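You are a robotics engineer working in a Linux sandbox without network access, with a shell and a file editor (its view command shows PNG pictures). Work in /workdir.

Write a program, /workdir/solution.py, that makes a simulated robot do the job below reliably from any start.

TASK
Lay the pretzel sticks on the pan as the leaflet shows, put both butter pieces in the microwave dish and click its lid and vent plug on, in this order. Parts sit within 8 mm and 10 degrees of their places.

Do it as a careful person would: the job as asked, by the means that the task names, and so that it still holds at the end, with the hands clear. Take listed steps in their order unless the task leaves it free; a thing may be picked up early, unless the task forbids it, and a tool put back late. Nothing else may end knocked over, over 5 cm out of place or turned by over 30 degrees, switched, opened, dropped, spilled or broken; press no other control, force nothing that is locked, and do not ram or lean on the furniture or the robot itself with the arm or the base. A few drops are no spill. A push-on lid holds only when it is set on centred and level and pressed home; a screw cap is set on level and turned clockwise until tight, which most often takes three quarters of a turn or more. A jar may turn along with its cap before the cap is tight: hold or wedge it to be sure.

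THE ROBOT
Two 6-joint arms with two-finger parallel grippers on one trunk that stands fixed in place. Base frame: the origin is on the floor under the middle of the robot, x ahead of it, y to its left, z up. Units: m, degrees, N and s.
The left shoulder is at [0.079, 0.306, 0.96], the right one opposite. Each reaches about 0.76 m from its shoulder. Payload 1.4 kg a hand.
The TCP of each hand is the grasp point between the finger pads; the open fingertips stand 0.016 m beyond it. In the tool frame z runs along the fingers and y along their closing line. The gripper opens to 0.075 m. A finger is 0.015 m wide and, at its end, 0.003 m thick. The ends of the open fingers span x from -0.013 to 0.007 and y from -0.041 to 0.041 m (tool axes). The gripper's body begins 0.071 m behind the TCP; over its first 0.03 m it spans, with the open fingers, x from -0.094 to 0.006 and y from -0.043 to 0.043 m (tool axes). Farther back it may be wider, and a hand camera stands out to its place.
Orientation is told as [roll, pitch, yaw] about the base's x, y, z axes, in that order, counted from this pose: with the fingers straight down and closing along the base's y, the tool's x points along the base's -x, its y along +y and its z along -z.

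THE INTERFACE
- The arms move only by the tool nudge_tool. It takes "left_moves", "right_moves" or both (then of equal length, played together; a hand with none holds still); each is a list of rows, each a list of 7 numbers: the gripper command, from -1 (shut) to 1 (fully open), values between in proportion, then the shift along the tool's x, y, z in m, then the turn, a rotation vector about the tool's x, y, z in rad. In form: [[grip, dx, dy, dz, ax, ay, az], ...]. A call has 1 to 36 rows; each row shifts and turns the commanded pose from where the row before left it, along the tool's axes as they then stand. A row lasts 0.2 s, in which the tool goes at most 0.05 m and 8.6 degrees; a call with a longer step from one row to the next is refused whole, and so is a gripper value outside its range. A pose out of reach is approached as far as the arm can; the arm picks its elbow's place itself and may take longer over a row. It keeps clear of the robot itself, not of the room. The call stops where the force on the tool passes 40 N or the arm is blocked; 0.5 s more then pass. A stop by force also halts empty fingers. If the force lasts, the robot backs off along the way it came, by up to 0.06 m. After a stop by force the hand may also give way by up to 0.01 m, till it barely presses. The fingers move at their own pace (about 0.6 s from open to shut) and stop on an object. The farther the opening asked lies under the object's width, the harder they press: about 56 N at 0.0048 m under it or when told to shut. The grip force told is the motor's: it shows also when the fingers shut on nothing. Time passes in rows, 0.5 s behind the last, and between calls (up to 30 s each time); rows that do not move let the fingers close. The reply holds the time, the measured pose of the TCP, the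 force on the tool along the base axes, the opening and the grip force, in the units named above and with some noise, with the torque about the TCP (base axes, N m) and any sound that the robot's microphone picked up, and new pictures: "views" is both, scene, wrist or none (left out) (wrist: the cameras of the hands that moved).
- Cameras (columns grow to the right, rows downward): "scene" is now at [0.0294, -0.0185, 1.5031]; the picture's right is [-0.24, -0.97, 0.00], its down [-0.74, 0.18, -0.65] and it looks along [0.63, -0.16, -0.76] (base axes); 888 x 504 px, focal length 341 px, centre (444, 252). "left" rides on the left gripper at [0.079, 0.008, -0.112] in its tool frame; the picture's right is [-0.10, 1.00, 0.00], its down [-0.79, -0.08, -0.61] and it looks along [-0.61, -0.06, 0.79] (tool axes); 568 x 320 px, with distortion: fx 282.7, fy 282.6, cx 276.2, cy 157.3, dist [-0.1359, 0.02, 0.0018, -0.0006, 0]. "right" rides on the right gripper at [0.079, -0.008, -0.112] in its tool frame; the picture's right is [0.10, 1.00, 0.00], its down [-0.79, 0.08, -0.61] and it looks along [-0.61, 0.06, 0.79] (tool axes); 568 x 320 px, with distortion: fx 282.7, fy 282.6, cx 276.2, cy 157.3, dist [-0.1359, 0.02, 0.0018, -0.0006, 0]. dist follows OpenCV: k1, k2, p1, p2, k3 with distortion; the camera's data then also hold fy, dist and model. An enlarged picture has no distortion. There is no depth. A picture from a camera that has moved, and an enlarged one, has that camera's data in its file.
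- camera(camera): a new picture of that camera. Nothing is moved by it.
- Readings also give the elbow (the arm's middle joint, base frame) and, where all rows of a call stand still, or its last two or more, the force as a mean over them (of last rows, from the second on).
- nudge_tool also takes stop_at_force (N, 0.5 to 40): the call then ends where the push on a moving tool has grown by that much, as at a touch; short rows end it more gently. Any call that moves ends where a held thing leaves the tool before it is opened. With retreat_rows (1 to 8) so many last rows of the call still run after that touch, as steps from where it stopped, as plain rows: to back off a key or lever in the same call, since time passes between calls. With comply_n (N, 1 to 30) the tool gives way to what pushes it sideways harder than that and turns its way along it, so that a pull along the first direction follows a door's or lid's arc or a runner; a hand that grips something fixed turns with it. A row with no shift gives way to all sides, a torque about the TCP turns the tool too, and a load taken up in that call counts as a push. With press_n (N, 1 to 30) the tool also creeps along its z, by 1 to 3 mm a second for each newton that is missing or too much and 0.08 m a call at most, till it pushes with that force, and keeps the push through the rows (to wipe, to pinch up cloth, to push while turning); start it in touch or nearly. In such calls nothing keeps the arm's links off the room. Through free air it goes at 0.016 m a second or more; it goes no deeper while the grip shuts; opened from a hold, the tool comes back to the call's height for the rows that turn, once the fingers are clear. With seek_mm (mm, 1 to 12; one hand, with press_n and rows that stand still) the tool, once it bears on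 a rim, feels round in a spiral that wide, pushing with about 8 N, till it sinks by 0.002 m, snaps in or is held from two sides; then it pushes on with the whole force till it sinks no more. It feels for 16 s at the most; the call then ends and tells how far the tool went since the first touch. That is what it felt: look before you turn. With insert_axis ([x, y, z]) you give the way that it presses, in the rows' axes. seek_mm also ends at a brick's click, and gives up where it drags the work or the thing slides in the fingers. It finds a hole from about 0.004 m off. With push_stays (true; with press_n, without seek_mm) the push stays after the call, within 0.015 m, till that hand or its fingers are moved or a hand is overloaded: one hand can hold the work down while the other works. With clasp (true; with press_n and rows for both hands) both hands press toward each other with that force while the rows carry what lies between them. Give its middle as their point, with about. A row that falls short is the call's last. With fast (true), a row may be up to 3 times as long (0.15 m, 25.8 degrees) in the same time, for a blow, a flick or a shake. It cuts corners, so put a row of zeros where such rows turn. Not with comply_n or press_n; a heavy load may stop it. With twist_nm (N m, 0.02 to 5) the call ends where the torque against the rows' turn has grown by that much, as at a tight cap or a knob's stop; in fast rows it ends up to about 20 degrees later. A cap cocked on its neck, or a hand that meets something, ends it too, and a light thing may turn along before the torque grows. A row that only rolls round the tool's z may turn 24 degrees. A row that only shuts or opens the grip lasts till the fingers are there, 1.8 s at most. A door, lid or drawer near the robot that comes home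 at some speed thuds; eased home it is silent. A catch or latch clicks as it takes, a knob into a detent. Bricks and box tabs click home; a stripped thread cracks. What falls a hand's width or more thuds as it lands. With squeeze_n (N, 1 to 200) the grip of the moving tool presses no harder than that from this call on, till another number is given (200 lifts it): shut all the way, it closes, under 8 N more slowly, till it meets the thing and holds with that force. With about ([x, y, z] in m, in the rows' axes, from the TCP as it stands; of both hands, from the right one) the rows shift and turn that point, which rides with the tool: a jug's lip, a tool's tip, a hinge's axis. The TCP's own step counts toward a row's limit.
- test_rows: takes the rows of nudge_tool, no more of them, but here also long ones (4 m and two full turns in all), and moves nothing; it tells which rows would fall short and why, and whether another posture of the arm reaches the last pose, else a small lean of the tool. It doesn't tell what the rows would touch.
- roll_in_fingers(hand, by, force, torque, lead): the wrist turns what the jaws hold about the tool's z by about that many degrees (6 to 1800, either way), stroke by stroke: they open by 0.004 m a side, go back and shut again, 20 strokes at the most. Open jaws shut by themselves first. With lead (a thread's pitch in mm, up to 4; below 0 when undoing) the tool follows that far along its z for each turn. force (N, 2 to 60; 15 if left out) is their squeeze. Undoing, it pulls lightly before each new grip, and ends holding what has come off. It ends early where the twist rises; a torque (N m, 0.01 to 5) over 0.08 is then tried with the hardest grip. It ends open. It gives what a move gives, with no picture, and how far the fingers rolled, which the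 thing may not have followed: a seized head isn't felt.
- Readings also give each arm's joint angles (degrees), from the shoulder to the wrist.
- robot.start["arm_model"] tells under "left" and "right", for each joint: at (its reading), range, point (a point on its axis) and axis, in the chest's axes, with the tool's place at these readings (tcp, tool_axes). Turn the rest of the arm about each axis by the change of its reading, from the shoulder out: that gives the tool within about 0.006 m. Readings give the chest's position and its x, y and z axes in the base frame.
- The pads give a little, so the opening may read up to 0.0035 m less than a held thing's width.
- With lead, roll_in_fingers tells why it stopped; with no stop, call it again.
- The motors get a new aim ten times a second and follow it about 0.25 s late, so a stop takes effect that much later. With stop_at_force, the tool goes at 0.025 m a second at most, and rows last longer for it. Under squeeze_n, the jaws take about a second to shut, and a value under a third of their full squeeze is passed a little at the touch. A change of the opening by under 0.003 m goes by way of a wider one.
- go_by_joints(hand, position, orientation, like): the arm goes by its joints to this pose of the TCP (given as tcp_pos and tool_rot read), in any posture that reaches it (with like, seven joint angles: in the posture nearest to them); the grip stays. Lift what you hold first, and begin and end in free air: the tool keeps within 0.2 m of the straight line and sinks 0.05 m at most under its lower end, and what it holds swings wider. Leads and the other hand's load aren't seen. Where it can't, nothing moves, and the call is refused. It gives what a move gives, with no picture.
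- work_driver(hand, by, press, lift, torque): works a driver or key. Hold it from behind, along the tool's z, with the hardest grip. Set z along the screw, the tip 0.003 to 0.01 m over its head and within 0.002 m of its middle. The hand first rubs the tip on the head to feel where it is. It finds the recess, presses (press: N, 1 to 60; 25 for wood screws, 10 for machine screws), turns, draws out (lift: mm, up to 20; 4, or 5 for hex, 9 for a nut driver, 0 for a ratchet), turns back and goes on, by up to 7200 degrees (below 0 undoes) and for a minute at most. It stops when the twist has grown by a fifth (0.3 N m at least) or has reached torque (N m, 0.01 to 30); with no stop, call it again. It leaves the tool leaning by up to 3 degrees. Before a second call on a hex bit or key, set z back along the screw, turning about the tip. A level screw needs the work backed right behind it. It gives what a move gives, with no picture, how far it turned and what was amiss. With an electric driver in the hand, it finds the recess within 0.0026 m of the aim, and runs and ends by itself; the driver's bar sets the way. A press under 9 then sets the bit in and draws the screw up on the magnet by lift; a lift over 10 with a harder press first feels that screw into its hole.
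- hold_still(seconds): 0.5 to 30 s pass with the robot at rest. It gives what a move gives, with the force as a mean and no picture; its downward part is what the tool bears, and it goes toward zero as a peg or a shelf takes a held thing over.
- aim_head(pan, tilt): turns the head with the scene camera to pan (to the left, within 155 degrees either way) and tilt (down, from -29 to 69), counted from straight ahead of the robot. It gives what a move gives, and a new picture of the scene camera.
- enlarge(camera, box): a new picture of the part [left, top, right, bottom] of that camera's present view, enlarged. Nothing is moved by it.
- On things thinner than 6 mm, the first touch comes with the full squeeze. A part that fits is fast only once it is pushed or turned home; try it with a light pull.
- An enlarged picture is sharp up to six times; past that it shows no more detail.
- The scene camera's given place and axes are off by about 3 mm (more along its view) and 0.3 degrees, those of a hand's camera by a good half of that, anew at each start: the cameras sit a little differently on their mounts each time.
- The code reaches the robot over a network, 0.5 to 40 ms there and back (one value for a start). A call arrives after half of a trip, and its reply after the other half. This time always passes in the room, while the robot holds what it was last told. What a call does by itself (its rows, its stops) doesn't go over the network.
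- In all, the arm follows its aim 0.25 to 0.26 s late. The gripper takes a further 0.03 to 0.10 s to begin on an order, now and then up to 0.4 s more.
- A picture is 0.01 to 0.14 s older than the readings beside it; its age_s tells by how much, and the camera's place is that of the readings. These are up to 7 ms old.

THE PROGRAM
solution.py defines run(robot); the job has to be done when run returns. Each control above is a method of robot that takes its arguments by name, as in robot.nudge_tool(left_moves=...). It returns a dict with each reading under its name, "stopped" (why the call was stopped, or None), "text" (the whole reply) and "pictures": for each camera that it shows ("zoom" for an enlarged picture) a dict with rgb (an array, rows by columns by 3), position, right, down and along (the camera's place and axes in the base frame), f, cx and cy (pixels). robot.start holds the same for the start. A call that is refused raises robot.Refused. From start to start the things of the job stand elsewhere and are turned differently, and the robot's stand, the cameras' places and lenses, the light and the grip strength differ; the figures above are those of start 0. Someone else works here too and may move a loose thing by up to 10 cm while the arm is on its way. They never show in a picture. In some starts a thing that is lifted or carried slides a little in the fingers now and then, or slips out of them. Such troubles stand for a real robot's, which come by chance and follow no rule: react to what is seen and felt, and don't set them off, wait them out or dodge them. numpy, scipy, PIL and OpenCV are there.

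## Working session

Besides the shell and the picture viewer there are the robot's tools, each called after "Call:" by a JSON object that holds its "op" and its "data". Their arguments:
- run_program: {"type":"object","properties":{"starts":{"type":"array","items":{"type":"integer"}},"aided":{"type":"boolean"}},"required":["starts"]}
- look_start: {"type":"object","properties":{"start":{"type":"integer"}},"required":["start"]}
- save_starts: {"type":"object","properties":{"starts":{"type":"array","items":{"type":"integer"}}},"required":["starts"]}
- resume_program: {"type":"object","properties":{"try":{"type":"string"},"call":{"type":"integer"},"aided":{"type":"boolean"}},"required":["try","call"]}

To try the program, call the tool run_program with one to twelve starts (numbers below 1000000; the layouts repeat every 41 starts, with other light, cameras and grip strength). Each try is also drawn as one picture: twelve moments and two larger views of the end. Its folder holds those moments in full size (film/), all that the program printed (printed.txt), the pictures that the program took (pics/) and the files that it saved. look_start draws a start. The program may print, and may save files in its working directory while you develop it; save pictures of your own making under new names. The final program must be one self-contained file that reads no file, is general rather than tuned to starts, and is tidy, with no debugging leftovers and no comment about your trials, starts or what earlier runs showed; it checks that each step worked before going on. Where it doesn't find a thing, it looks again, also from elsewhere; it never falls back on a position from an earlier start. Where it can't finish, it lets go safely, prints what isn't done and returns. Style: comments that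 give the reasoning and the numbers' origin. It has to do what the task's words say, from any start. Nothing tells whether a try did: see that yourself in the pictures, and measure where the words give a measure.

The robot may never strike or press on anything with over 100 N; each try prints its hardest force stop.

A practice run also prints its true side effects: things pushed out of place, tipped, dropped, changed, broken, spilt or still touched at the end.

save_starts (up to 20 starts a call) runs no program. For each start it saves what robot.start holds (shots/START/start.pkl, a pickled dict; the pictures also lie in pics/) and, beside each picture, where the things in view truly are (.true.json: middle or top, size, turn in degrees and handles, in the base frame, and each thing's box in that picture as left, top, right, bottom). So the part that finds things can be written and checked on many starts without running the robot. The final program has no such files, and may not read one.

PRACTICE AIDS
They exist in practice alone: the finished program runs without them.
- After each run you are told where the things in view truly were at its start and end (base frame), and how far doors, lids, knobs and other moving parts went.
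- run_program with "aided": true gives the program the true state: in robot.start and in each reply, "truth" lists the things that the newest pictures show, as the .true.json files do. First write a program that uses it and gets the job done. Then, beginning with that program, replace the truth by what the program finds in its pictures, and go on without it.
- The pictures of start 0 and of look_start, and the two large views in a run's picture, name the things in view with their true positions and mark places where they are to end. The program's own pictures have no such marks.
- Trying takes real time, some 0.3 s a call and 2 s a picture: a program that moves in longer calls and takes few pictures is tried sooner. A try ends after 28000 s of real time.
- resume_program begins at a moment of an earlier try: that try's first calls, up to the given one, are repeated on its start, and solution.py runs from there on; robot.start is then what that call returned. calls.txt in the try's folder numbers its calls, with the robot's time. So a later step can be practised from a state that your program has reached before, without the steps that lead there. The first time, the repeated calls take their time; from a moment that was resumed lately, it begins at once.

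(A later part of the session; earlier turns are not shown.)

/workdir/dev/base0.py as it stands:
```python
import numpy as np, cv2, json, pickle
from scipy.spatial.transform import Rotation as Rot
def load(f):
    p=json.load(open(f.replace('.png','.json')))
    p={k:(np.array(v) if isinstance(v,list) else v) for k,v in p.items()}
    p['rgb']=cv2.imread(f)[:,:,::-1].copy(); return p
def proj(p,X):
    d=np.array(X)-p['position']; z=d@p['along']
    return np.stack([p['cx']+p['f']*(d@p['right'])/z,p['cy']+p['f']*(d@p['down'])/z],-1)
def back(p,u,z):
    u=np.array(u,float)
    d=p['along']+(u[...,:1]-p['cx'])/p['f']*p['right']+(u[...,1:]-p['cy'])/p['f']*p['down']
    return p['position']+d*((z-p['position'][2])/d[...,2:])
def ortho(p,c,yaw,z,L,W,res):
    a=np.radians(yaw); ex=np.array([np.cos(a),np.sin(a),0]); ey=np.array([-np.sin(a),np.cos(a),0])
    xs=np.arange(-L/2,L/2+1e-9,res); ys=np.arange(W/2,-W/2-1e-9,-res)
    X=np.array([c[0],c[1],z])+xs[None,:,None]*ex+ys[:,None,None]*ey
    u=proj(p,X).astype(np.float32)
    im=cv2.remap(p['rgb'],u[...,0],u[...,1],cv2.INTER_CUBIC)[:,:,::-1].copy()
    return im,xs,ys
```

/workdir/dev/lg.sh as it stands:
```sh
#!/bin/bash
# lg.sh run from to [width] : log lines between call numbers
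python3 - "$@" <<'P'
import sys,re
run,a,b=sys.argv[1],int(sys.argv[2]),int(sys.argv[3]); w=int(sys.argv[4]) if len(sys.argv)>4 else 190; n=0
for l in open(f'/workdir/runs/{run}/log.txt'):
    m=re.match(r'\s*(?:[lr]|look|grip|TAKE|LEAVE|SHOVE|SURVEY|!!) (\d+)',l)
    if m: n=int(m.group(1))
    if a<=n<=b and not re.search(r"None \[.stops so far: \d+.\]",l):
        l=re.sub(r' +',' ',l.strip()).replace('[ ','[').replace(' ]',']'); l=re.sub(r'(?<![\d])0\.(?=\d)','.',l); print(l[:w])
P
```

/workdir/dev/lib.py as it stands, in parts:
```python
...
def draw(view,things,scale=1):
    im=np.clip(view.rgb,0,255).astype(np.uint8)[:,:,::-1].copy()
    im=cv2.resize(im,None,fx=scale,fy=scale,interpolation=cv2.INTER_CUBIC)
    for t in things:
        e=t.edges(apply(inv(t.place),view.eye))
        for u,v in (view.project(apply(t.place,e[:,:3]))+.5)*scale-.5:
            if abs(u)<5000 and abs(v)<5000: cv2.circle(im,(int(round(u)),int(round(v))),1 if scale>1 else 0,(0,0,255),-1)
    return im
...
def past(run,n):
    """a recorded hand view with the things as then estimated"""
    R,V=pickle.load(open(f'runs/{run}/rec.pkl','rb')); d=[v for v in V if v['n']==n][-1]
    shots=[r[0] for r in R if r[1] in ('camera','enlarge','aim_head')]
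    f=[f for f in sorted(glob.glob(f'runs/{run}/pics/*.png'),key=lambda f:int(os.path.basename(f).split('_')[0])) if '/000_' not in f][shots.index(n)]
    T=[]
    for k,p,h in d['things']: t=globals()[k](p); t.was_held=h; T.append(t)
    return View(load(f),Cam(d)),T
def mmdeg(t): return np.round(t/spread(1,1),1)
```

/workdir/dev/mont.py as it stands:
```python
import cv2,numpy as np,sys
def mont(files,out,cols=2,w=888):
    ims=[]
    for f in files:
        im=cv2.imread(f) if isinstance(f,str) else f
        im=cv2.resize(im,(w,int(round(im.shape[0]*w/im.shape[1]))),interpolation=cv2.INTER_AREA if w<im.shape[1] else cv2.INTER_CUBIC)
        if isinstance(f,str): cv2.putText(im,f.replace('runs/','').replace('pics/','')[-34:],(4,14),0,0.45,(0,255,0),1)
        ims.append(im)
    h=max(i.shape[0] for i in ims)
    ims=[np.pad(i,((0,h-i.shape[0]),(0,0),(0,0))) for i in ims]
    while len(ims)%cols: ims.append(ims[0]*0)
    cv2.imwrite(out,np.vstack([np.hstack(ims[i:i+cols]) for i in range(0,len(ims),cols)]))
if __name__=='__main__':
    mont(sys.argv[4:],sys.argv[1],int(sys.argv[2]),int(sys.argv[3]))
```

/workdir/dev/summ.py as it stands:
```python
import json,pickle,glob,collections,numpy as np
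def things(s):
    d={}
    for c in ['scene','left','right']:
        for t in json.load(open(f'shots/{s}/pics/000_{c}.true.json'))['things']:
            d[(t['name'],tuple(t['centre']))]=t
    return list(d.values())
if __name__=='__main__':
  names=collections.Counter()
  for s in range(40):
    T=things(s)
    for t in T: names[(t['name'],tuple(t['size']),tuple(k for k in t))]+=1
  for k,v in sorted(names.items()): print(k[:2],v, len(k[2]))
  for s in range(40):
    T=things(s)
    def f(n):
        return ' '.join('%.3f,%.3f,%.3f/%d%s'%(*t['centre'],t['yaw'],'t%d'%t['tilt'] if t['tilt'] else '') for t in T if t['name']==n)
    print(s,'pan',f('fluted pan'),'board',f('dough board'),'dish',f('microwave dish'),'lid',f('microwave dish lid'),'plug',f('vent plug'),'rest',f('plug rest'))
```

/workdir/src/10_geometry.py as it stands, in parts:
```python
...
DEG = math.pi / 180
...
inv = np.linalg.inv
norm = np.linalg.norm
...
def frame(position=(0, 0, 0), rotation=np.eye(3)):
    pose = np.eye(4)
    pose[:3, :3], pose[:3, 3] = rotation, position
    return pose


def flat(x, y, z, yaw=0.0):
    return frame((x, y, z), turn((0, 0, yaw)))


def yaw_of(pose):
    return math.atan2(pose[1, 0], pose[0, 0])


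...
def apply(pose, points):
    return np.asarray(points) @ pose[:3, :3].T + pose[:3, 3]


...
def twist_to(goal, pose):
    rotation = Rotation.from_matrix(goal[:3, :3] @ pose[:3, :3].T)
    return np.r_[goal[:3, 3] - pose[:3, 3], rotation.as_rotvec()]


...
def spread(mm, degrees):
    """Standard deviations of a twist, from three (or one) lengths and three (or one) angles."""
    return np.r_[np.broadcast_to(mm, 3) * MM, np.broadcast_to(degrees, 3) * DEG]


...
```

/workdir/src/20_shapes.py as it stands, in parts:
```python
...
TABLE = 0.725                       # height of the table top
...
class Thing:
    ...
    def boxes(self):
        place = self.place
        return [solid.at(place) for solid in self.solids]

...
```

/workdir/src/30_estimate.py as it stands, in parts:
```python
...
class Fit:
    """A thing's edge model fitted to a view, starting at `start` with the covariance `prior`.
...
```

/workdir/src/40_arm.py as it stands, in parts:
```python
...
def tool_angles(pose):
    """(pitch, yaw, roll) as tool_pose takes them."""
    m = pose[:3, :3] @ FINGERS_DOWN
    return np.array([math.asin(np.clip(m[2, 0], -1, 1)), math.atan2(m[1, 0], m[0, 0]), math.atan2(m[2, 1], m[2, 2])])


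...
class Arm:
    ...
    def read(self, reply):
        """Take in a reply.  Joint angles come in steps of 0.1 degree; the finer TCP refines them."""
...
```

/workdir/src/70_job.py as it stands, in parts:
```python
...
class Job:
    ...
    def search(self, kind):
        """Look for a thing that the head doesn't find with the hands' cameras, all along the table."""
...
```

```bash
cd /workdir; cat dev/rel.py; cat dev/mv.py; cat dev/lib.py | head -50; dev/lg.sh 031_start41 69 118 220
```

```text
"""rel.py Kind run... : error of the estimated pose of the held part relative to its anchor, at each look (dish axes)"""
exec(open('/workdir/dev/lib.py').read())
kind=sys.argv[1]; name=[k for k,v in KINDS.items() if v.__name__==kind][0]
an,ak={'Plug':('microwave dish lid','ClosedDish'),'SaltedStick':('fluted pan','Pan'),'RyeStick':('fluted pan','Pan')}.get(kind,('microwave dish','Dish'))
for run in sys.argv[2:]:
    R,V=pickle.load(open(f'{run}/rec.pkl','rb')); R={r[0]:r for r in R}; out=[]; T={}
    for v in V:
        now={t['name']:t for t in R[v['n']][3].get('truth',[])}; T.update(now)
        p=[t[1] for t in v['things'] if t[0]==kind and t[2]]; a=[t[1] for t in v['things'] if t[0]==ak]
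        if p and a and name in now and an in T and norm((p[0]-a[0])[:2,3])<(.1 if 'Butter' in kind else .02):
            e=(p[0]-a[0])[:3,3]-(np.array(T[name]['centre'])-T[an]['centre']); y=((yaw_of(p[0])-yaw_of(a[0]))/DEG-(T[name]['yaw']-T[an]['yaw'])+45)%90-45
            out.append('%d:[%.1f %.1f %.1f y%.1f t%.0f/%.0f]%s'%(v['n'],*(e@a[0][:3,:3])*1e3,y*(kind!='Plug'),tilt_of(p[0])/DEG,T[name]['tilt'],'' if an in now else '?'))
    print(run[5:],*out[:9])
"""mv.py name run... : when the thing moved"""
import pickle,sys,numpy as np
for run in sys.argv[2:]:
    R,V=pickle.load(open(f'{run}/rec.pkl','rb')); last=None; out=[]; m=0
    for n,name,k,rep in R:
        for t in rep.get('truth',[]):
            if t['name']==sys.argv[1]:
                c=np.r_[np.array(t['centre'])*1e3,t['yaw']]
                if last is None: last=c
                if np.abs(c-last).max()>2.5: out.append('%d-%d:(%.0f %.0f %.0f y%.0f)'%(m,n,*(c-last))); last=c
                m=n
    print(run[5:],*out)
"""offline helpers: exec the sources, fake robot"""
import sys,glob,pickle,json,time,os
sys.path.insert(0,'/workdir/dev')
for f in sorted(glob.glob('/workdir/src/*.py')): exec(compile(open(f).read(),f,'exec'),globals())
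from mont import mont
from summ import things as true_things
np.set_printoptions(precision=3,suppress=True,linewidth=200)
class FakeRobot:
    class Refused(Exception): pass
    def __init__(s,log): s.start=log[0]; s.log=log; s.k=0
    def aim_head(s,**k): return s.log[1]
    def enlarge(s,**k): s.k+=1; return s.log[2+(s.k-1)%2]
KINDS={'fluted pan':Pan,'salted pretzel stick':SaltedStick,'rye pretzel stick':RyeStick,'microwave dish':Dish,'whole butter stick':WholeButter,'half butter stick':HalfButter,'microwave dish lid':Lid,'vent plug':Plug,'butter board':ButterBoard,'dough board':DoughBoard}
def draw(view,things,scale=1):
    im=np.clip(view.rgb,0,255).astype(np.uint8)[:,:,::-1].copy()
    im=cv2.resize(im,None,fx=scale,fy=scale,interpolation=cv2.INTER_CUBIC)
    for t in things:
        e=t.edges(apply(inv(t.place),view.eye))
        for u,v in (view.project(apply(t.place,e[:,:3]))+.5)*scale-.5:
            if abs(u)<5000 and abs(v)<5000: cv2.circle(im,(int(round(u)),int(round(v))),1 if scale>1 else 0,(0,0,255),-1)
    return im
from base0 import load
class Cam:
    def __init__(s,d): s.d=d; s.cast=d['cast']; s.gap=d['gap']; s.pose=d['tool']
    def eye(s,g): return s.d['eye']
    blinds=Arm.blinds
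def past(run,n):
    """a recorded hand view with the things as then estimated"""
    R,V=pickle.load(open(f'runs/{run}/rec.pkl','rb')); d=[v for v in V if v['n']==n][-1]
    shots=[r[0] for r in R if r[1] in ('camera','enlarge','aim_head')]
    f=[f for f in sorted(glob.glob(f'runs/{run}/pics/*.png'),key=lambda f:int(os.path.basename(f).split('_')[0])) if '/000_' not in f][shots.index(n)]
    T=[]
    for k,p,h in d['things']: t=globals()[k](p); t.was_held=h; T.append(t)
    return View(load(f),Cam(d)),T
def mmdeg(t): return np.round(t/spread(1,1),1)
look 69 d [-.4 -.1 -.6 -.1 .1 0.] | DB 21/.59/1.6, xSS 34/.38/.8, SS 59/.62/4.1, RS 26/.64/.8, RS 21/.45/1.2, SS 40/.39/.5 | held [4.3 -0. 2.6 0. 30.3 .1]
LEAVE 69 salted stick pan (-.041 .000 .015 y90 t0) pivot 2
l 70 n28 (.526 -.133 .803 p38 y12 r-21) miss [1. 1.4 2.3 -.1 -0. .2] F [-.4 .7 .9] gap 22.9
look 71 d [-1. 0. -1.8 .2 .1 -.2] | ~Pan 132/.40/5.7, Lid 98/.61/3.2, Dish 26/.85/.8, SS 41/.47/3.3, SS 39/.62/3.1 | held [.3 -0. 0. 0. -.1 -.1]
berth c14.8 lean 16 lift 9.0 swing 0
l 72 n2 (.520 -.133 .803 p38 y12 r-21) miss [-.9 1.4 -5.9 .4 .5 -0.] F [4.8 -4.5 -1.8] gap 22.9
l 73 n3 (.520 -.133 .774 p38 y12 r-21) miss [-.1 .4 .7 .1 .1 0.] F [-.6 1.6 1.6] gap 22.9
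look 74 d [-.1 -.2 -.1 -0. .1 0.] | Pan 128/.50/2.0, xLid 50/.45/2.0, xDish 37/.66/2.1, SS 67/.72/.6, SS 41/.55/3.6 | held [.5 -0. -0. 0. -.2 -.2]
berth c14.8 lean 16 lift 9.0 swing 0
l 75 n1 (.519 -.133 .771 p38 y12 r-21) miss [.5 .2 -.5 .2 -0. .2] F [-1.7 2.7 1.8] gap 22.9
l 76 n4 (.519 -.133 .758 p38 y12 r-21) miss [-.4 .4 .1 0. .1 .1] F [.1 .5 .9] gap 22.9 {'push': 0}
grip 77 (.0315,) {} gap 31.8 .0
l 78 n5 (.520 -.123 .798 p38 y12 r-21) miss [-2.9 -2.5 -2.9 .2 0. -.4] F [3.5 -4.5 -1.6] gap 31.8
look 79 d [-.4 .5 -.6 .1 0. -.1] | xPan 157/.42/3.2, Lid 90/.52/3.5, Dish 36/.82/.4, SS 57/.58/4.0, SS 57/.68/3.4
left at [-1.3 -2.6 .3]
l 81 n4 (.517 -.117 .823 p38 y11 r-21) miss [-.8 -.3 .6 -0. -0. 0.] F [7.1 -8.1 -1.3] gap 31.8
l 82 n24 (.200 .500 .980 p10 y25 r0) miss [.8 -.1 1.3 .1 -.1 .3] F [-.5 -2.1 -1.5] gap 31.8
SURVEY 84 15 pan (.533 -.095 .725 y89 t0) s.36
TAKE 84 salted stick (.523 -.137 .741 y-2 t1) right cost 17.7 grasp (-.004 .000 .010 p10 y0 r0) to pan (-.041 .000 .015 y90 t0) t=542
r 85 n18 (.479 -.136 .802 p10 y-2 r-1) miss [1.7 -1.2 1.4 .4 -.4 -.3] F [.9 .2 1.4] gap 74.7
look 86 d [-.3 .2 -.3 0. 0. .1] | Pan 231/.79/.7, Lid 64/.86/.8, Dish 56/.86/.3, DB 40/.64/3.4, xSS 40/.38/2.4, xRS 23/.23/2.5, SS 76/.56/2.1
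r 87 n4 (.520 -.142 .779 p9 y-2 r7) miss [.9 3.9 -.4 0. -.3 .3] F [-2.1 .2 1.1] gap 43.7
look 88 d [0. .4 -.1 -0. -0. -0.] | Pan 208/.81/.7, Lid 29/.81/.6, DB 35/.69/2.0, SS 63/.51/1.6, xSS 56/.30/1.2
r 89 n2 (.520 -.142 .775 p10 y-2 r7) miss [1.2 2.2 1.8 0. -.1 -.1] F [3.8 1.4 -.4] gap 43.7
r 90 n1 (.520 -.142 .775 p10 y-2 r7) miss [-1.1 0. -.6 .1 -0. -.2] F [4.6 1.4 -.9] gap 43.7
r 91 n3 (.520 -.141 .761 p10 y-2 r7) miss [-.6 -1.7 .4 -0. .1 -.1] F [-4.3 -1.8 .5] gap 43.7
r 92 n2 (.520 -.140 .752 p10 y-2 r7) miss [.3 -1.8 1.8 .1 -0. -.1] F [-3. -1.9 1.9] gap 43.7
r 93 n1 (.520 -.140 .752 p10 y-2 r7) miss [.6 -1.6 1.6 0. 0. -.1] F [-3.6 -1.7 2.] gap 43.7
r 94 n1 (.520 -.140 .752 p10 y-2 r7) miss [.4 -1.5 1.5 .1 0. -.1] F [1.9 -.6 3.] gap 43.7
grip 95 (.02, 2) {'squeeze_n': 2.0} gap 35.2 2.1
grip 96 (.0445,) {} gap 44.0 .1
r 97 n3 (.520 -.145 .777 p10 y-2 r6) miss [-1.8 .8 -1.4 -.2 -0. .6] F [-.4 -.1 -.8] gap 44.0
SETBACK the fingers missed the salted stick
r 99 n5 (.518 -.148 .815 p10 y-1 r6) miss [-.4 -.9 -.2 -.1 .2 .1] F [2.3 1. -1.7] gap 44.0
r 100 n20 (.200 -.500 .980 p10 y-25 r0) miss [-.3 .1 -2. .3 .4 .2] F [-.5 1.4 -2.5] gap 44.0
SURVEY 102 15 salted stick (.522 -.137 .741 y-0 t0) s.18
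TAKE 102 salted stick (.522 -.137 .741 y-0 t0) right cost 18.4 grasp (-.006 .000 .009 p30 y0 r0) to pan (-.041 .000 .015 y90 t0) t=705
r 103 n22 (.476 -.135 .798 p30 y-5 r9) miss [.5 .8 1.9 .4 -.2 .1] F [1.1 -.4 1.7] gap 75.1
look 104 d [-.5 -.8 -.5 -.1 .1 .1] | Pan 246/.76/2.1, Lid 50/.71/1.8, Dish 30/.85/1.0, DB 43/.78/1.4, xSS 60/.43/5.8, xRS 41/.21/4.2, SS 76/.52/2.0
r 105 n4 (.516 -.143 .779 p30 y-5 r9) miss [-.4 2.8 -.1 .1 .1 .1] F [-.3 -.2 .3] gap 51.1
look 106 d [-.5 -.2 -.9 0. .1 .1] | Pan 218/.55/1.2, Lid 42/.69/2.3, DB 31/.80/1.1, SS 67/.46/1.1, SS 64/.52/1.0
r 107 n1 (.516 -.143 .776 p30 y-5 r9) miss [2.5 .2 2. .1 -.4 -0.] F [.5 .8 1.4] gap 45.1
r 108 n1 (.516 -.143 .776 p30 y-5 r9) miss [-.2 -.7 -.5 -.1 .1 -.1] F [0. .2 .7] gap 45.1
r 109 n3 (.516 -.141 .762 p30 y-5 r9) miss [-.9 -1.7 -1.8 -0. .2 -.1] F [-.5 -.4 1.9] gap 45.1
r 110 n2 (.516 -.139 .753 p30 y-5 r9) miss [-.1 .6 1.5 -.3 .1 -.3] F [-1.8 -1.6 1.2] gap 45.1
grip 111 (.02, 2) {'squeeze_n': 2.0} gap 31.4 1.4
grip 112 (.0445,) {} gap 44.8 .0
r 113 n3 (.518 -.143 .780 p30 y-5 r9) miss [-.9 2.3 -1.5 -.1 .1 .2] F [-.4 .6 -1.9] gap 44.8
SETBACK the fingers missed the salted stick
r 115 n5 (.517 -.146 .818 p30 y-5 r9) miss [.2 -.3 -1.6 -.1 -0. -.2] F [-.7 .5 -2.1] gap 44.8
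r 116 n18 (.200 -.500 .980 p10 y-25 r0) miss [-1.2 .3 -2.3 .3 .1 -0.] F [-.7 2.5 -.8] gap 44.8
SURVEY 118 15 salted stick (.527 -.135 .741 y-1 t0) s.12
TAKE 118 salted stick (.467 .417 .750 y12 t0) left cost 9.4 grasp (-.006 .000 .009 p35 y0 r0) to pan (.041 .000 .015 y90 t0) t=836
```

```bash
cd /workdir; cat > dev/stk.py <<'E'
"""stk.py run... : true offset of each stick from its flute over time (pan frame), when it changes"""
exec(open('/workdir/dev/lib.py').read())
for run in sys.argv[1:]:
    R,V=pickle.load(open(f'{run}/rec.pkl','rb')); pan=None; last=None
    for n,name,k,rep in R:
        T=rep.get('truth',[])
        for t in T:
            if t['name']=='fluted pan': pan=flat(*t['centre'],t['yaw']*DEG)
        if name!='enlarge' or pan is None: continue
        out=[]
        for t in T:
            if 'pretzel' in t['name']:
                L=inv(pan)@flat(*t['centre'],t['yaw']*DEG)
                if max(abs(L[0,3]),abs(L[1,3]))<.16 and min(abs(L[0,3]),abs(L[1,3]))<.08 and L[2,3]<.03: out.append('%s[%.0f %.0f %.0f y%.0f]'%(t['name'][0],*L[:3,3]*1e3,(yaw_of(L)/DEG+45)%90-45))
        out=sorted(out)
        if out!=last and any(t['name']=='fluted pan' for t in T) and k['box'][0]>150: print(n,*out); last=out
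E
python3 dev/stk.py runs/031_start41 | head -20; for r in runs/031_start*; do grep TRUTH $r/log.txt | cut -c1-260; done
```

```text
6 s[-18 -150 3 y8]
58 s[123 -1 7 y0]
83 s[123 -1 7 y0] s[44 -8 7 y0]
101 s[124 -1 7 y0] s[45 -8 7 y0]
117 s[124 0 7 y0] s[45 -5 7 y0]
147 s[-41 2 7 y0] s[124 0 7 y0] s[45 -5 7 y0]
163 s[-42 2 7 y0] s[123 0 7 y0] s[44 -5 7 y0]
189 s[-42 1 7 y0] s[123 -1 7 y0] s[44 -5 7 y0]
228 s[-3 1 7 y0] s[-42 1 7 y0] s[123 -1 7 y0] s[44 -2 7 y0]
256 s[-3 -0 6 y0] s[-42 1 7 y0] s[123 -1 7 y0] s[44 -2 7 y0]
275 s[-4 1 6 y0] s[-41 1 7 y0] s[124 -1 7 y0] s[44 -2 7 y0]
292 s[-4 1 6 y0] s[-41 1 7 y0] s[124 -1 7 y0] s[45 -2 7 y0]
307 s[-4 1 6 y0] s[-41 1 7 y0] s[124 0 7 y0] s[44 -2 7 y0]
322 s[-4 2 6 y0] s[-41 1 7 y0] s[124 0 7 y0] s[44 -2 7 y0]
TRUTH sa[42 0 7 y-1 t0] ry[-1 -4 7 y-1 t0] sa[-123 -1 7 y-1 t0] ry[81 -3 7 y0 t0] sa[-41 -1 7 y-1 t0] ry[-85 2 7 y-0 t0] sa[122 -2 7 y-0 t0] wh[-37 1 -3 y-1 t0] ha[64 1 -3 y0 t0] mi[0 -0 30 y0 t0] ve[0 -0 45 y36 t0]
TRUTH sa[-41 1 7 y0 t0] ry[-298 -4 17 y0 t0] sa[44 -2 7 y0 t0] ry[-386 -124 12 y0 t9] sa[124 0 7 y0 t0] ry[-242 -11 17 y-7 t0] sa[-4 2 6 y0 t31] wh[36 -99 -1 y-3 t0] ha[-68 -107 -1 y-6 t0] mi[-2 99 -11 y2 t0] ve[-79 -169 -12 y-42 t0]
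TRUTH sa[44 -3 7 y0 t0] ry[1 -1 7 y-1 t0] sa[-122 -0 7 y0 t0] ry[-82 -1 7 y-1 t0] sa[123 -2 7 y0 t0] ry[82 1 7 y0 t0] sa[-40 1 7 y0 t0] wh[-37 0 -3 y0 t0] ha[64 1 -3 y1 t0] mi[0 0 30 y0 t0] ve[0 0 45 y-33 t0]
TRUTH sa[-122 1 7 y0 t0] ry[0 -1 7 y0 t0] sa[-40 0 7 y0 t0] ry[-82 -0 7 y0 t0] sa[123 1 7 y0 t0] ry[82 1 7 y0 t0] sa[41 -2 7 y0 t0] wh[-36 -0 -3 y0 t0] ha[65 0 -3 y0 t0] mi[-0 -0 30 y0 t0] ve[-0 -0 45 y-33 t0]
TRUTH sa[-122 1 7 y-1 t0] ry[81 -1 7 y-1 t0] sa[-40 0 7 y-1 t0] ry[-82 1 7 y-1 t0] sa[41 -3 7 y-1 t0] ry[0 -2 7 y-1 t0] sa[122 0 7 y-1 t0] wh[-38 -0 -3 y0 t0] ha[65 -2 -3 y0 t0] mi[-0 0 31 y0 t0] ve[-0 0 46 y20 t0]
TRUTH sa[-125 0 7 y0 t0] ry[2 1 7 y0 t0] sa[41 2 7 y0 t0] ry[-82 -1 7 y0 t0] sa[-42 -2 7 y0 t0] ry[81 -2 7 y0 t0] sa[122 -0 7 y0 t0] wh[-36 0 -3 y0 t0] ha[66 1 -3 y1 t0] mi[0 0 30 y0 t0] ve[0 0 45 y39 t0]
TRUTH sa[-41 -0 7 y0 t0] ry[81 1 7 y-0 t0] sa[-123 1 7 y0 t0] ry[-82 1 7 y0 t0] sa[122 1 7 y0 t0] ry[-0 1 7 y0 t0] sa[42 0 7 y-0 t0] wh[-37 1 -3 y0 t0] ha[64 1 -3 y0 t0] mi[-0 0 30 y0 t0] ve[-0 0 45 y6 t0]
TRUTH sa[42 2 7 y0 t0] ry[-82 1 7 y0 t0] sa[-41 -1 7 y-1 t0] ry[1 -1 7 y-1 t0] sa[126 0 7 y0 t0] ry[81 -1 7 y-1 t0] sa[-123 1 7 y-1 t0] wh[-35 0 -3 y0 t0] ha[65 2 -3 y0 t0] mi[0 0 30 y0 t0] ve[0 0 45 y22 t0]
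TRUTH sa[39 0 7 y1 t0] ry[-80 -1 7 y0 t0] sa[-122 -2 7 y1 t0] ry[80 3 7 y-0 t0] sa[121 1 6 y0 t6] ry[0 -2 7 y0 t0] sa[-41 -3 7 y1 t0] wh[-36 1 -3 y0 t0] ha[65 -2 -3 y1 t0] mi[0 0 30 y0 t0] ve[0 0 45 y20 t0]
TRUTH sa[122 1 7 y0 t0] ry[-1 1 7 y-0 t0] sa[-42 4 7 y0 t0] ry[-83 -3 7 y0 t0] sa[41 2 7 y-0 t0] ry[79 1 7 y0 t0] sa[-123 -1 7 y0 t0] wh[-37 0 -3 y0 t0] ha[65 1 -3 y0 t0] mi[-0 0 30 y0 t0] ve[-0 0 45 y-3 t0]
TRUTH sa[-41 -0 7 y0 t0] ry[0 -3 7 y-1 t0] sa[40 3 7 y0 t0] ry[-81 2 7 y1 t0] sa[123 -3 7 y-0 t0] ry[83 -1 7 y-0 t0] sa[-123 -1 7 y-0 t0] wh[-36 1 -3 y1 t0] ha[67 -1 -3 y0 t0] mi[-0 0 30 y0 t0] ve[-0 0 45 y5 t0]
TRUTH sa[-42 1 7 y0 t0] ry[2 -1 7 y0 t0] sa[-122 -1 7 y0 t0] ry[-82 -1 7 y0 t0] sa[44 -2 7 y0 t0] ry[82 -1 7 y0 t0] sa[123 2 7 y0 t0] wh[-35 -0 -3 y0 t0] ha[65 1 -3 y0 t0] mi[0 0 30 y0 t0] ve[0 0 45 y-26 t0]
```

```bash
cd /workdir; dev/lg.sh 031_start41 229 252 200; grep -lE "TAKE [0-9]+ (salted|rye) stick \(\S+ \S+ 0\.74[01]" runs/0[23]*/log.txt | tr '\n' ' '
```

```text
SURVEY 229 15 salted stick (.537 -.084 .741 y-2 t0) s.14
TAKE 229 salted stick (.537 -.084 .741 y-2 t0) right cost 21.5 grasp (-.005 .000 .010 p20 y0 r0) to pan (-.041 .000 .015 y90 t0) t=1853
r 230 n19 (.492 -.082 .800 p20 y-5 r9) miss [2. -3.3 -.3 -.2 -.2 -.2] F [1.1 -.5 1.1] gap 74.7
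look 231 d [-0. -1.8 -0. -.2 .1 -.1] | Pan 181/.74/2.6, ~Lid 33/.78/2.8, DB 48/.76/2.4, SS 76/.49/.9, xSS 71/.39/5.6, xSS 48/.09/.8, RS 21/.63/1.9, SS 76/.57/2.1
r 232 n3 (.531 -.090 .781 p20 y-5 r9) miss [-.4 1.1 .5 -.1 -.4 .2] F [-3.8 -2.1 1.9] gap 52.5
look 233 d [-0. -.8 -.2 -0. .1 -.1] | Pan 159/.78/1.0, DB 38/.66/1.8, SS 52/.44/.7, xSS 57/.42/1.6, xSS 27/.10/1.2, SS 63/.56/.7
r 234 n1 (.531 -.089 .778 p20 y-5 r9) miss [-.2 -.4 -.2 -.1 .2 -.2] F [-2.9 -1.7 .6] gap 33.7
r 235 n3 (.531 -.087 .764 p20 y-5 r9) miss [-.1 -1.8 -1.3 0. .1 -.3] F [-.8 -.2 1.7] gap 33.7
r 236 n2 (.531 -.086 .755 p20 y-5 r9) miss [2.6 -.4 1.4 .1 -.1 -0.] F [-4.7 -1.5 .7] gap 33.7
r 237 n1 (.531 -.086 .755 p20 y-5 r9) miss [2.2 2.4 2. .1 -.4 .2] F [3.9 1.1 -.6] gap 33.7
r 238 n1 (.531 -.086 .755 p20 y-5 r9) miss [.5 1.5 .4 -0. -.1 .1] F [3.7 2.4 -.4] gap 33.7
grip 239 (.02, 2) {'squeeze_n': 2.0} gap 24.1 1.9
r 240 n3 (.531 -.089 .781 p20 y-5 r9) miss [-1.1 .3 -1.5 .1 .3 .1] F [4.8 2.1 -1.9] gap 24.1
look 241 d [-.5 -.6 -1.1 -.1 .1 -0.] | Pan 154/.77/1.5, DB 39/.76/.8, SS 29/.78/1.1, xSS 57/.43/1.6, xSS 28/.11/.9, SS 39/.61/1.3 | held [-0. 0. 5.6 .1 -19.9 .3]
LEAVE 241 salted stick pan (-.041 .000 .015 y90 t0) pivot 1
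r 242 n6 (.527 -.129 .802 p20 y-1 r-0) miss [-3.2 .6 -2.2 .2 .5 .1] F [3.4 1.1 -2.3] gap 24.1
look 243 d [-.2 -.1 0. 0. 0. -0.] | Pan 153/.84/.3, Lid 46/.81/.9, DB 31/.86/1.4, SS 66/.46/.6, SS 58/.56/1.2, SS 42/.56/1.3 | held [-.3 -.1 -.1 .1 -0. .1]
berth c4.7 lean 0 lift 1.5 swing -0
r 244 n4 (.527 -.129 .773 p20 y-1 r-0) miss [1.2 1.3 3.1 .3 -.5 -.1] F [1.9 1. 2.4] gap 20.4
look 245 d [.2 -.5 .2 -.1 -0. 0.] | Pan 146/.81/.8, Lid 42/.75/.4, DB 26/.80/1.4, xSS 70/.40/2.9, xSS 63/.39/1.6, SS 39/.40/4.1 | held [-.8 0. -.3 .1 -0. .2]
berth c5.0 lean 0 lift 1.5 swing -0
r 246 n2 (.527 -.129 .769 p20 y-1 r-0) miss [2. .9 5.1 .2 -.6 -0.] F [-.1 -.6 3.8] gap 20.4
r 247 n2 (.527 -.129 .769 p20 y-1 r-0) miss [2. 1. 4.9 .2 -.6 -.1] F [-.2 -.5 4.] gap 20.4
r 248 n2 (.527 -.129 .769 p20 y-1 r-0) miss [2. 1. 4.3 .3 -.6 0.] F [-2.7 -1. 3.2] gap 20.4
r 249 n2 (.527 -.129 .769 p20 y-1 r-0) miss [2.1 1. 4.5 .2 -.5 -0.] F [-1.6 -.3 3.8] gap 20.4
!! 250 stopped in row 6 (right hand): the held thing left the tool; the commanded pose is now the measured one ['stopped in row 6 (right hand): the held thing left the tool; the commanded pose is now 
SETBACK the right arm stopped in row 6 (right hand): the held thing left the tool; the commanded pose is now the measured one
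r 250 n5 (.527 -.129 .756 p20 y-1 r-0) miss [3.3 3.9 14.7 1. -.8 .2] F [.3 .9 1.1] gap 20.4 {'push': 0}
grip 252 (.030400000000000003,) {} gap 30.3 .0
runs/020_start44/log.txt runs/020_start66/log.txt runs/027_start44/log.txt runs/027_start47/log.txt runs/027_start50/log.txt runs/027_start55/log.txt runs/027_start58/log.txt runs/027_start66/log.txt runs/029_start107/log.txt runs/029_start90/log.txt runs/029_start92/log.txt runs/031_start41/log.txt runs/031_start74/log.txt 
```

```bash
cd /workdir; for r in 027_start44 027_start47 027_start50 027_start55 027_start58 027_start66 029_start107 029_start90 029_start92 031_start74; do echo "== $r"; grep -E "^(TAKE|LEAVE|SHOVE|SETBACK)|left at" runs/$r/log.txt | grep -B2 -A2 -E "TAKE [0-9]+ (salted|rye) stick \(\S+ \S+ 0\.74[01]" | cut -c1-150 | sed 's/0\././g' | head -7; done
```

```text
== 027_start44
LEAVE 231 rye stick pan (.082 .000 .015 y90 t0) pivot 0
   left at [ .3 -2.9 -.1]
TAKE 249 salted stick (.408 -.063 .741 y5 t3) right cost 24.2 grasp (-.003 .000 .009 p0 y0 r0) to pan (.041 .000 .015 y90 t0) t=1312
TAKE 256 whole butter stick (.288 -.458 .747 y90 t0) right cost .8 grasp (-.005 .000 .015 p15 y0 r0) to dish (-.036 .000 .020 y0 t0) t=1391
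LEAVE 264 whole butter stick dish (-.036 .000 .020 y0 t0) pivot 1
--
LEAVE 343 vent plug closed dish (.000 .000 .023 y0 t0) pivot 1
== 027_start47
TAKE 380 lid (.651 -.347 .735 y91 t0) right cost 1.3 grasp (.002 -.006 .019 p30 y105 r0) to dish (.000 .000 .049 y0 t0) t=1955
SETBACK the lid is not where it was expected
TAKE 387 salted stick (.600 -.126 .741 y1 t0) right cost 21.9 grasp (-.005 .000 .010 p20 y0 r0) to pan (-.123 .000 .015 y90 t0) t=2045
TAKE 394 lid (.651 -.307 .735 y88 t0) right cost 1.2 grasp (-.002 -.006 .019 p30 y75 r0) to dish (.000 .000 .049 y0 t0) t=2109
LEAVE 403 lid dish (.000 .000 .049 y0 t0) pivot 0
== 027_start50
LEAVE 205 rye stick pan (.082 .000 .015 y90 t0) pivot 1
   left at [-1.2  2.5 -.2]
TAKE 221 salted stick (.461 .055 .740 y-0 t1) left cost 26.4 grasp (-.004 .000 .010 p10 y0 r0) to pan (.123 .000 .015 y90 t0) t=1149
TAKE 228 whole butter stick (.324 -.408 .747 y81 t0) right cost .8 grasp (-.005 .000 .015 p15 y0 r0) to dish (-.036 .000 .020 y0 t0) t=1228
LEAVE 237 whole butter stick dish (-.036 .000 .020 y0 t0) pivot 1
== 027_start55
TAKE 277 rye stick (.361 .153 .737 y1 t0) left cost 1.0 grasp (-.003 .000 .009 p0 y0 r0) to pan (.082 .000 .015 y90 t0) t=1851
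SETBACK the left arm stopped in row 5 (left hand): the held thing left the tool; the commanded pose is now the measured one
TAKE 292 salted stick (.471 -.136 .741 y-2 t6) right cost 23.8 grasp (-.004 .000 .009 p5 y0 r0) to pan (-.123 .000 .015 y90 t0) t=1987
TAKE 299 rye stick (.360 .153 .737 y1 t0) left cost 9.7 grasp (-.006 .000 .009 p35 y0 r0) to pan (.082 .000 .015 y90 t0) t=2071
LEAVE 310 rye stick pan (.082 .000 .015 y90 t0) pivot 1
== 027_start58
LEAVE 150 salted stick pan (.041 .000 .015 y90 t0) pivot 1
   left at [.2 .4 .3]
TAKE 167 salted stick (.478 -.026 .741 y4 t0) left cost 14.7 grasp (-.005 .000 .010 p15 y0 r0) to pan (.123 .000 .015 y90 t0) t=904
SETBACK the fingers missed the salted stick
TAKE 185 salted stick (.477 -.028 .741 y4 t0) left cost 2.6 grasp (-.006 .000 .009 p30 y0 r0) to pan (.123 .000 .015 y90 t0) t=1102
SETBACK the salted stick has left the fingers
TAKE 201 salted stick (.479 -.031 .741 y4 t0) right cost 22.9 grasp (-.004 .000 .009 p5 y0 r0) to None (.316 .072 .736 y90 t0) t=1270
== 027_start66
LEAVE 235 rye stick pan (.082 .000 .015 y90 t0) pivot 1
   left at [-.6  3.3 -. ]
TAKE 250 salted stick (.415 -.014 .740 y-0 t1) right cost 2.5 grasp (-.004 .000 .010 p10 y0 r0) to pan (.041 .000 .015 y90 t0) t=1698
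TAKE 257 whole butter stick (.270 -.377 .747 y106 t1) right cost .8 grasp (-.005 .000 .015 p15 y0 r0) to dish (-.036 .000 .020 y0 t0) t=1763
LEAVE 267 whole butter stick dish (-.036 .000 .020 y0 t0) pivot 2
== 029_start107
LEAVE 293 half butter stick dish (.066 .000 .020 y0 t0) pivot 2
   left at [ 1.5 -.3 -.5]
TAKE 311 salted stick (.416 -.178 .741 y175 t0) right cost 25.4 grasp (-.004 .000 .010 p10 y0 r0) to pan (-.123 .000 .015 y90 t0) t=1552
TAKE 318 salted stick (.410 -.093 .741 y-3 t0) right cost 2.6 grasp (-.004 .000 .010 p10 y0 r0) to pan (-.041 .000 .015 y90 t0) t=1644
LEAVE 329 salted stick pan (-.041 .000 .015 y90 t0) pivot 2
   left at [ 1.3  4.6 -.3]
== 029_start90
LEAVE 110 salted stick pan (.041 .000 .015 y90 t0) pivot -0
   left at [-.4  .7 -. ]
TAKE 126 salted stick (.423 -.199 .740 y3 t1) right cost 17.8 grasp (-.005 .000 .010 p25 y0 r0) to pan (-.041 .000 .015 y90 t0) t=625
SETBACK the salted stick has left the fingers
TAKE 140 salted stick (.425 .294 .751 y171 t0) left cost 8.2 grasp (-.005 .000 .010 p15 y0 r0) to pan (.123 .000 .015 y90 t0) t=709
--
LEAVE 176 rye stick pan (-.082 .000 .015 y90 t0) pivot 1
== 029_start92
LEAVE 204 rye stick pan (.082 .000 .015 y90 t0) pivot 1
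   left at [ .2 -.4 -.4]
TAKE 218 salted stick (.462 .020 .741 y0 t0) left cost 25.9 grasp (-.005 .000 .010 p20 y0 r0) to pan (.123 .000 .015 y90 t0) t=986
TAKE 225 whole butter stick (.337 -.452 .747 y93 t0) right cost .8 grasp (-.005 .000 .015 p15 y0 r0) to dish (-.036 .000 .020 y0 t0) t=1040
LEAVE 236 whole butter stick dish (-.036 .000 .020 y0 t0) pivot 2
== 031_start74
LEAVE 226 whole butter stick dish (-.036 .000 .020 y0 t0) pivot 1
   left at [-.3 -1.1  .1]
TAKE 243 salted stick (.475 -.112 .741 y-1 t3) right cost 17.6 grasp (-.005 .000 .010 p15 y0 r0) to pan (.041 .000 .015 y90 t0) t=1613
TAKE 250 half butter stick (.324 -.364 .746 y60 t0) right cost .9 grasp (-.005 .000 .015 p20 y0 r0) to dish (.066 .000 .020 y0 t0) t=1682
LEAVE 258 half butter stick dish (.066 .000 .020 y0 t0) pivot -0
```

```bash
cd /workdir; cat > dev/stk2.py <<'E'
"""stk2.py run... : estimated vs true offsets of sticks lying in the pan, at each hand look"""
exec(open('/workdir/dev/lib.py').read())
E=[]
for run in sys.argv[1:]:
    R,V=pickle.load(open(f'{run}/rec.pkl','rb')); R={r[0]:r for r in R}; bad={}
    for v in V:
        T=R[v['n']][3].get('truth',[]); tp=[t for t in T if t['name']=='fluted pan']; ep=[t[1] for t in v['things'] if t[0]=='Pan']
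        if not tp or not ep: continue
        P=flat(*tp[0]['centre'][:2],TABLE,tp[0]['yaw']*DEG)
        if abs(P[:3,0]@ep[0][:3,0])<.5: P=P@flat(0,0,0,math.pi/2)
        if P[:3,0]@ep[0][:3,0]<0: P=P@flat(0,0,0,math.pi)
        ts=[apply(inv(P),t['centre']) for t in T if 'pretzel' in t['name']]
        for k,p,h in v['things']:
            if 'Stick' in k and not h:
                L=inv(ep[0])@p; c=L[:3,3]
                if abs(c[0])<.15 and abs(c[1])<.03 and ts:
                    t=min(ts,key=lambda t:norm(t-c))
                    if norm(t-c)<.02:
                        e=(c-t)*1e3; f=round(t[0]/.041); off=norm(c-(f*.041,0,.0155))*1e3; toff=norm((t-(f*.041,0,.0155))[:2])*1e3
                        E.append([*e,off,toff])
                        if off>6 : bad.setdefault(f,'%d f%d est%.1f true%.1f e%s'%(v['n'],f,off,toff,np.round(e,1)))
    if bad: print(run[5:],*bad.values(),sep=' | ')
E=np.array(E); print(len(E),'mean',E.mean(0),'sd',E.std(0),'q99',np.quantile(np.abs(E),.99,axis=0))
E
python3 dev/stk2.py runs/029_start* runs/031_start*
```

```text
029_start101 | 182 f3 est6.8 true2.2 e[-1.6  4.2  0.4] | 279 f-3 est7.2 true2.8 e[ 5.2  2.4 -0.6] | 336 f-2 est8.9 true3.4 e[ 6.9 -8.7  0.4] | 336 f2 est9.1 true2.3 e[5.3 5.7 0.9] | 336 f-1 est7.7 true2.4 e[ 3.8 -9.3 -0.5] | 336 f1 est6.4 true1.0 e[ 7.1 -1.2 -1.6]
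029_start104 | 239 f3 est7.3 true1.5 e[-4.5 -5.9 -0.7]
029_start107 | 73 f-3 est6.1 true0.0 e[3.1 4.1 2.8] | 193 f3 est6.4 true3.2 e[-2.1  2.6  0.4] | 313 f-1 est9.2 true7.4 e[ 2.7  1.1 -0.6] | 320 f2 est6.0 true1.6 e[ 5.2 -1.3 -1.5]
029_start112 | 501 f3 est6.9 true1.3 e[-4.3  3.5  0.1]
029_start84 | 152 f1 est6.8 true1.0 e[-3.5  5.9  1.8]
029_start89 | 256 f-1 est6.1 true1.6 e[4.6 2.6 0.2]
029_start90 | 112 f-1 est6.9 true6.5 e[-1.3  0.4 -1.3] | 275 f1 est6.6 true1.1 e[-2.8  4.9 -0.7]
029_start92 | 213 f3 est6.6 true2.2 e[ 3.   3.2 -0.8]
029_start97 | 463 f2 est6.0 true4.1 e[1.8 1.3 0.5]
031_start107 | 211 f-3 est6.5 true1.4 e[-6.6 -4.2 -1.2] | 211 f3 est6.4 true1.0 e[-5.8  1.7  0.1] | 228 f0 est6.4 true4.1 e[ 4.6 -1.  -1.4]
031_start41 | 71 f-3 est6.3 true0.9 e[ 1.9 -6.9 -0.1] | 86 f-1 est8.6 true8.8 e[-0.3 -0.4 -0.7]
031_start68 | 84 f-3 est6.3 true5.7 e[-0.6 -0.4  0.4] | 227 f-2 est6.3 true2.5 e[4.  2.3 2.1]
031_start70 | 159 f-1 est7.9 true1.8 e[2.3 9.2 0.4]
031_start72 | 272 f-2 est6.0 true1.5 e[-0.3  4.3  1.8]
031_start74 | 238 f1 est7.4 true1.2 e[ 3.9  6.  -0.8] | 238 f3 est12.1 true1.6 e[8.1 8.5 0.8] | 238 f2 est9.5 true0.9 e[ 6.7  5.8 -0.6] | 238 f-2 est7.6 true1.1 e[6.7 2.4 1.1]
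9008 mean [ 0.871  0.281 -0.165  2.86   1.741] sd [1.909 1.644 0.988 1.586 1.013] q99 [6.058 4.816 2.997 7.628 4.284]
```

```bash
cd /workdir; cat > dev/stk3.py <<'E'
"""stk3.py run... : true placement error of each stick vs. hand angles"""
exec(open('/workdir/dev/lib.py').read())
rows=[]
for run in sys.argv[1:]:
    R,V=pickle.load(open(f'{run}/rec.pkl','rb')); R={r[0]:r for r in R}; L=open(f'{run}/log.txt').read()
    def frameP(T,ep):
        tp=[t for t in T if t['name']=='fluted pan']
        if not tp: return None
        P=flat(*tp[0]['centre'][:2],TABLE,tp[0]['yaw']*DEG)
        if abs(P[:3,0]@ep[:3,0])<.5: P=P@flat(0,0,0,math.pi/2)
        if P[:3,0]@ep[:3,0]<0: P=P@flat(0,0,0,math.pi)
        return P
    for a,b in zip(V,V[1:]):
        h=[t for t in a['things'] if 'Stick' in t[0] and t[2]]; ep=[t[1] for t in a['things'] if t[0]=='Pan']
        if not h or not ep or any(t[2] for t in b['things']): continue
        c=(inv(ep[0])@h[0][1])[:3,3]
        if abs(c[0])>.14 or abs(c[1])>.02 or c[2]>.06: continue
        Ta,Tb=R[a['n']][3].get('truth',[]),R[b['n']][3].get('truth',[]); Pa,Pb=frameP(Ta,ep[0]),frameP(Tb,ep[0])
        if Pa is None or Pb is None: continue
        ta=min((apply(inv(Pa),t['centre']) for t in Ta if 'pretzel' in t['name']),key=lambda t:norm(t-c))
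        tb=min((apply(inv(Pb),t['centre']) for t in Tb if 'pretzel' in t['name']),key=lambda t:norm((t-c)[:2]))
        f=round(c[0]/.041); q=re.search(r'look %d .*?Pan \d+/([\d.]+)'%a['n'],L)
        rows.append((run[5:].replace('start',''),a['n'],a['arm'][0],f,*tool_angles(a['tool'])/DEG,float(q.group(1)) if q else 0,*(c-ta)*1e3,*(tb-(f*.041,0,0))[:2]*1e3))
A=np.array([r[4:] for r in rows]); e=norm(A[:,-2:],axis=1)
print(len(rows))
for i in np.argsort(-e)[:14]: print(*rows[i][:4],np.round(A[i],1))
for nm,col,bins in (('pitch',A[:,0],(-40,0,12,22,32,50)),('roll',abs(A[:,2]),(0,4,12,19,40)),('q',A[:,3],(0,.5,.6,.7,1))):
    for lo,hi in zip(bins,bins[1:]):
        m=(col>=lo)&(col<hi)
        if m.any(): print(nm,lo,hi,m.sum(),'est err rms',np.round(np.sqrt((A[m,4:7]**2).mean(0)),1),'final rms',np.round(np.sqrt((A[m,7:]**2).mean(0)),1))
E
python3 dev/stk3.py runs/027_start* runs/029_start* runs/031_start*
```

```text
238
027_48 48 r -3 [ 21.3  -2.1  -0.2   0.8  -0.7 -40.1 -11.8   0.6  38.8]
031_41 74 l -1 [ 38.2  11.8 -20.6   0.5   0.2  -6.9  -1.   -3.2   8.2]
029_90 85 r -1 [20.4  3.4 -0.3  0.8 -0.1  3.   1.4 -2.5 -6. ]
029_104 270 l 2 [40.2 -0.4 -0.4  0.9  0.8 -3.2  0.8 -1.1  5.4]
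031_62 101 l -1 [40.5 -1.4  0.1  0.7 -0.5 -2.1 -1.4 -0.1  4.3]
031_57 76 l -1 [ 33.5  14.8 -19.1   0.7  -0.2  -2.1  -1.3  -2.9   3.1]
029_101 152 l -2 [ 38.1  13.  -20.2   0.9  -0.   -0.7   0.4  -4.    1. ]
027_50 47 l -3 [ 33.2  10.4 -19.3   0.8  -0.6  -1.4  -1.4  -1.    4. ]
031_107 197 l 0 [10.2 -0.2  0.2  0.8 -0.2 -1.1 -1.4  1.   4. ]
029_97 268 r 2 [27.5 -2.1 -0.1  0.9 -0.1 -0.1  0.1  4.1  0. ]
027_44 375 r -1 [14.5  4.4 -0.1  0.9  0.   3.1  0.9 -2.4 -3.2]
027_44 63 r -3 [-4.6  5.2 -0.   0.7 -0.7 -2.4 -0.9  3.7  1.4]
031_68 255 r -2 [ 5.7 -5.8  0.2  0.9 -0.1  2.3  3.2  1.9 -3.4]
031_41 214 l -1 [ 40.1   5.9 -11.    0.5  -1.3  -2.   -2.9  -3.    2.2]
pitch -40 0 3 est err rms [0.5 1.6 0.6] final rms [2.2 1.3]
pitch 0 12 31 est err rms [0.5 1.1 1.1] final rms [1.1 1.7]
pitch 12 22 72 est err rms [0.5 4.9 1.6] final rms [1.  4.8]
pitch 22 32 54 est err rms [0.5 1.1 0.8] final rms [1.  1.5]
pitch 32 50 72 est err rms [0.5 1.8 1.1] final rms [1.4 2.2]
roll 0 4 225 est err rms [0.5 3.  1.2] final rms [1.  3.1]
roll 4 12 4 est err rms [1.1 2.2 2.3] final rms [1.9 2.2]
roll 19 40 9 est err rms [0.5 2.7 0.9] final rms [2.8 3.4]
q 0 0.5 3 est err rms [0.8 2.  1.7] final rms [2.2 2.2]
q 0.5 0.6 7 est err rms [0.3 3.1 0.8] final rms [1.3 3.6]
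q 0.6 0.7 37 est err rms [0.5 1.5 1.3] final rms [1.4 1.8]
q 0.7 1 191 est err rms [0.5 3.2 1.2] final rms [1.1 3.3]
```

```bash
cd /workdir; cat > /tmp/a.py <<'E'
exec(open('/workdir/dev/lib.py').read())
ims=[]
for n in (71,74):
    v,T=past('031_start41',n); pan=[t for t in T if isinstance(t,Pan)][0]
    scr=[b for t in T if isinstance(t,(Part,Dish)) and norm(t.centre-pan.centre)<.35 for b in t.boxes()]
    for d in (0,2,4,6,8,10):
        st=frame((d*1e-3,0,0))@pan.pose
        f=Fit(v,pan,st,np.diag(spread(1,.25)**2),scr); g=Fit(v,pan,st,np.diag(spread((3.2,3.2,1),(.25,.25,2))**2),scr)
        print(n,d,'narrow q%.2f'%f.quality,mmdeg(twist_to(f.pose,pan.pose)),'wide q%.2f'%g.quality,mmdeg(twist_to(g.pose,pan.pose)))
    if n==74:
        ims.append(draw(v,[pan],2)); pan.pose=frame((.007,0,0))@pan.pose; ims.append(draw(v,[pan],2))
cv2.imwrite('/tmp/m.png',np.vstack([i[:450] for i in ims]))
E
python3 /tmp/a.py
```

```text
71 0 narrow q0.41 [-0.4  0.   0.   0.1  0.  -0. ] wide q0.42 [-0.9  0.   0.   0.1 -0.  -0.1]
71 2 narrow q0.36 [0.8 0.  0.  0.1 0.1 0. ] wide q0.41 [-0.6  0.   0.   0.1  0.  -0. ]
71 4 narrow q0.22 [ 4.3 -0.1  0.   0.1 -0.  -0.1] wide q0.41 [-0.4  0.   0.   0.1  0.  -0. ]
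71 6 narrow q0.24 [ 6.1 -0.1  0.   0.1 -0.  -0.1] wide q0.40 [-0.2  0.   0.   0.1  0.  -0. ]
71 8 narrow q0.24 [ 7.7 -0.2  0.   0.1  0.  -0. ] wide q0.25 [ 6.7 -0.2  0.   0.1  0.  -0.1]
71 10 narrow q0.22 [10.2 -0.2  0.   0.1 -0.  -0.1] wide q0.22 [ 9.  -0.2  0.   0.1  0.  -0.1]
74 0 narrow q0.48 [-0.5  0.1  0.1 -0.  -0.1  0. ] wide q0.49 [-1.4  0.1  0.1 -0.  -0.1 -0. ]
74 2 narrow q0.45 [ 0.9  0.1  0.   0.  -0.   0. ] wide q0.48 [-1.   0.1  0.1 -0.  -0.1 -0. ]
74 4 narrow q0.33 [ 2.9  0.   0.  -0.   0.   0.1] wide q0.48 [-0.5  0.1  0.1 -0.  -0.1  0. ]
74 6 narrow q0.26 [ 5.8 -0.1  0.1 -0.  -0.1 -0. ] wide q0.48 [-0.1  0.1  0.  -0.  -0.1  0. ]
74 8 narrow q0.28 [ 7.9 -0.1  0.1  0.  -0.1 -0. ] wide q0.46 [ 0.2  0.1  0.  -0.  -0.1  0. ]
74 10 narrow q0.26 [ 9.7 -0.2  0.1 -0.  -0.1 -0. ] wide q0.25 [12.8 -0.2  0.1 -0.  -0.1 -0. ]
```

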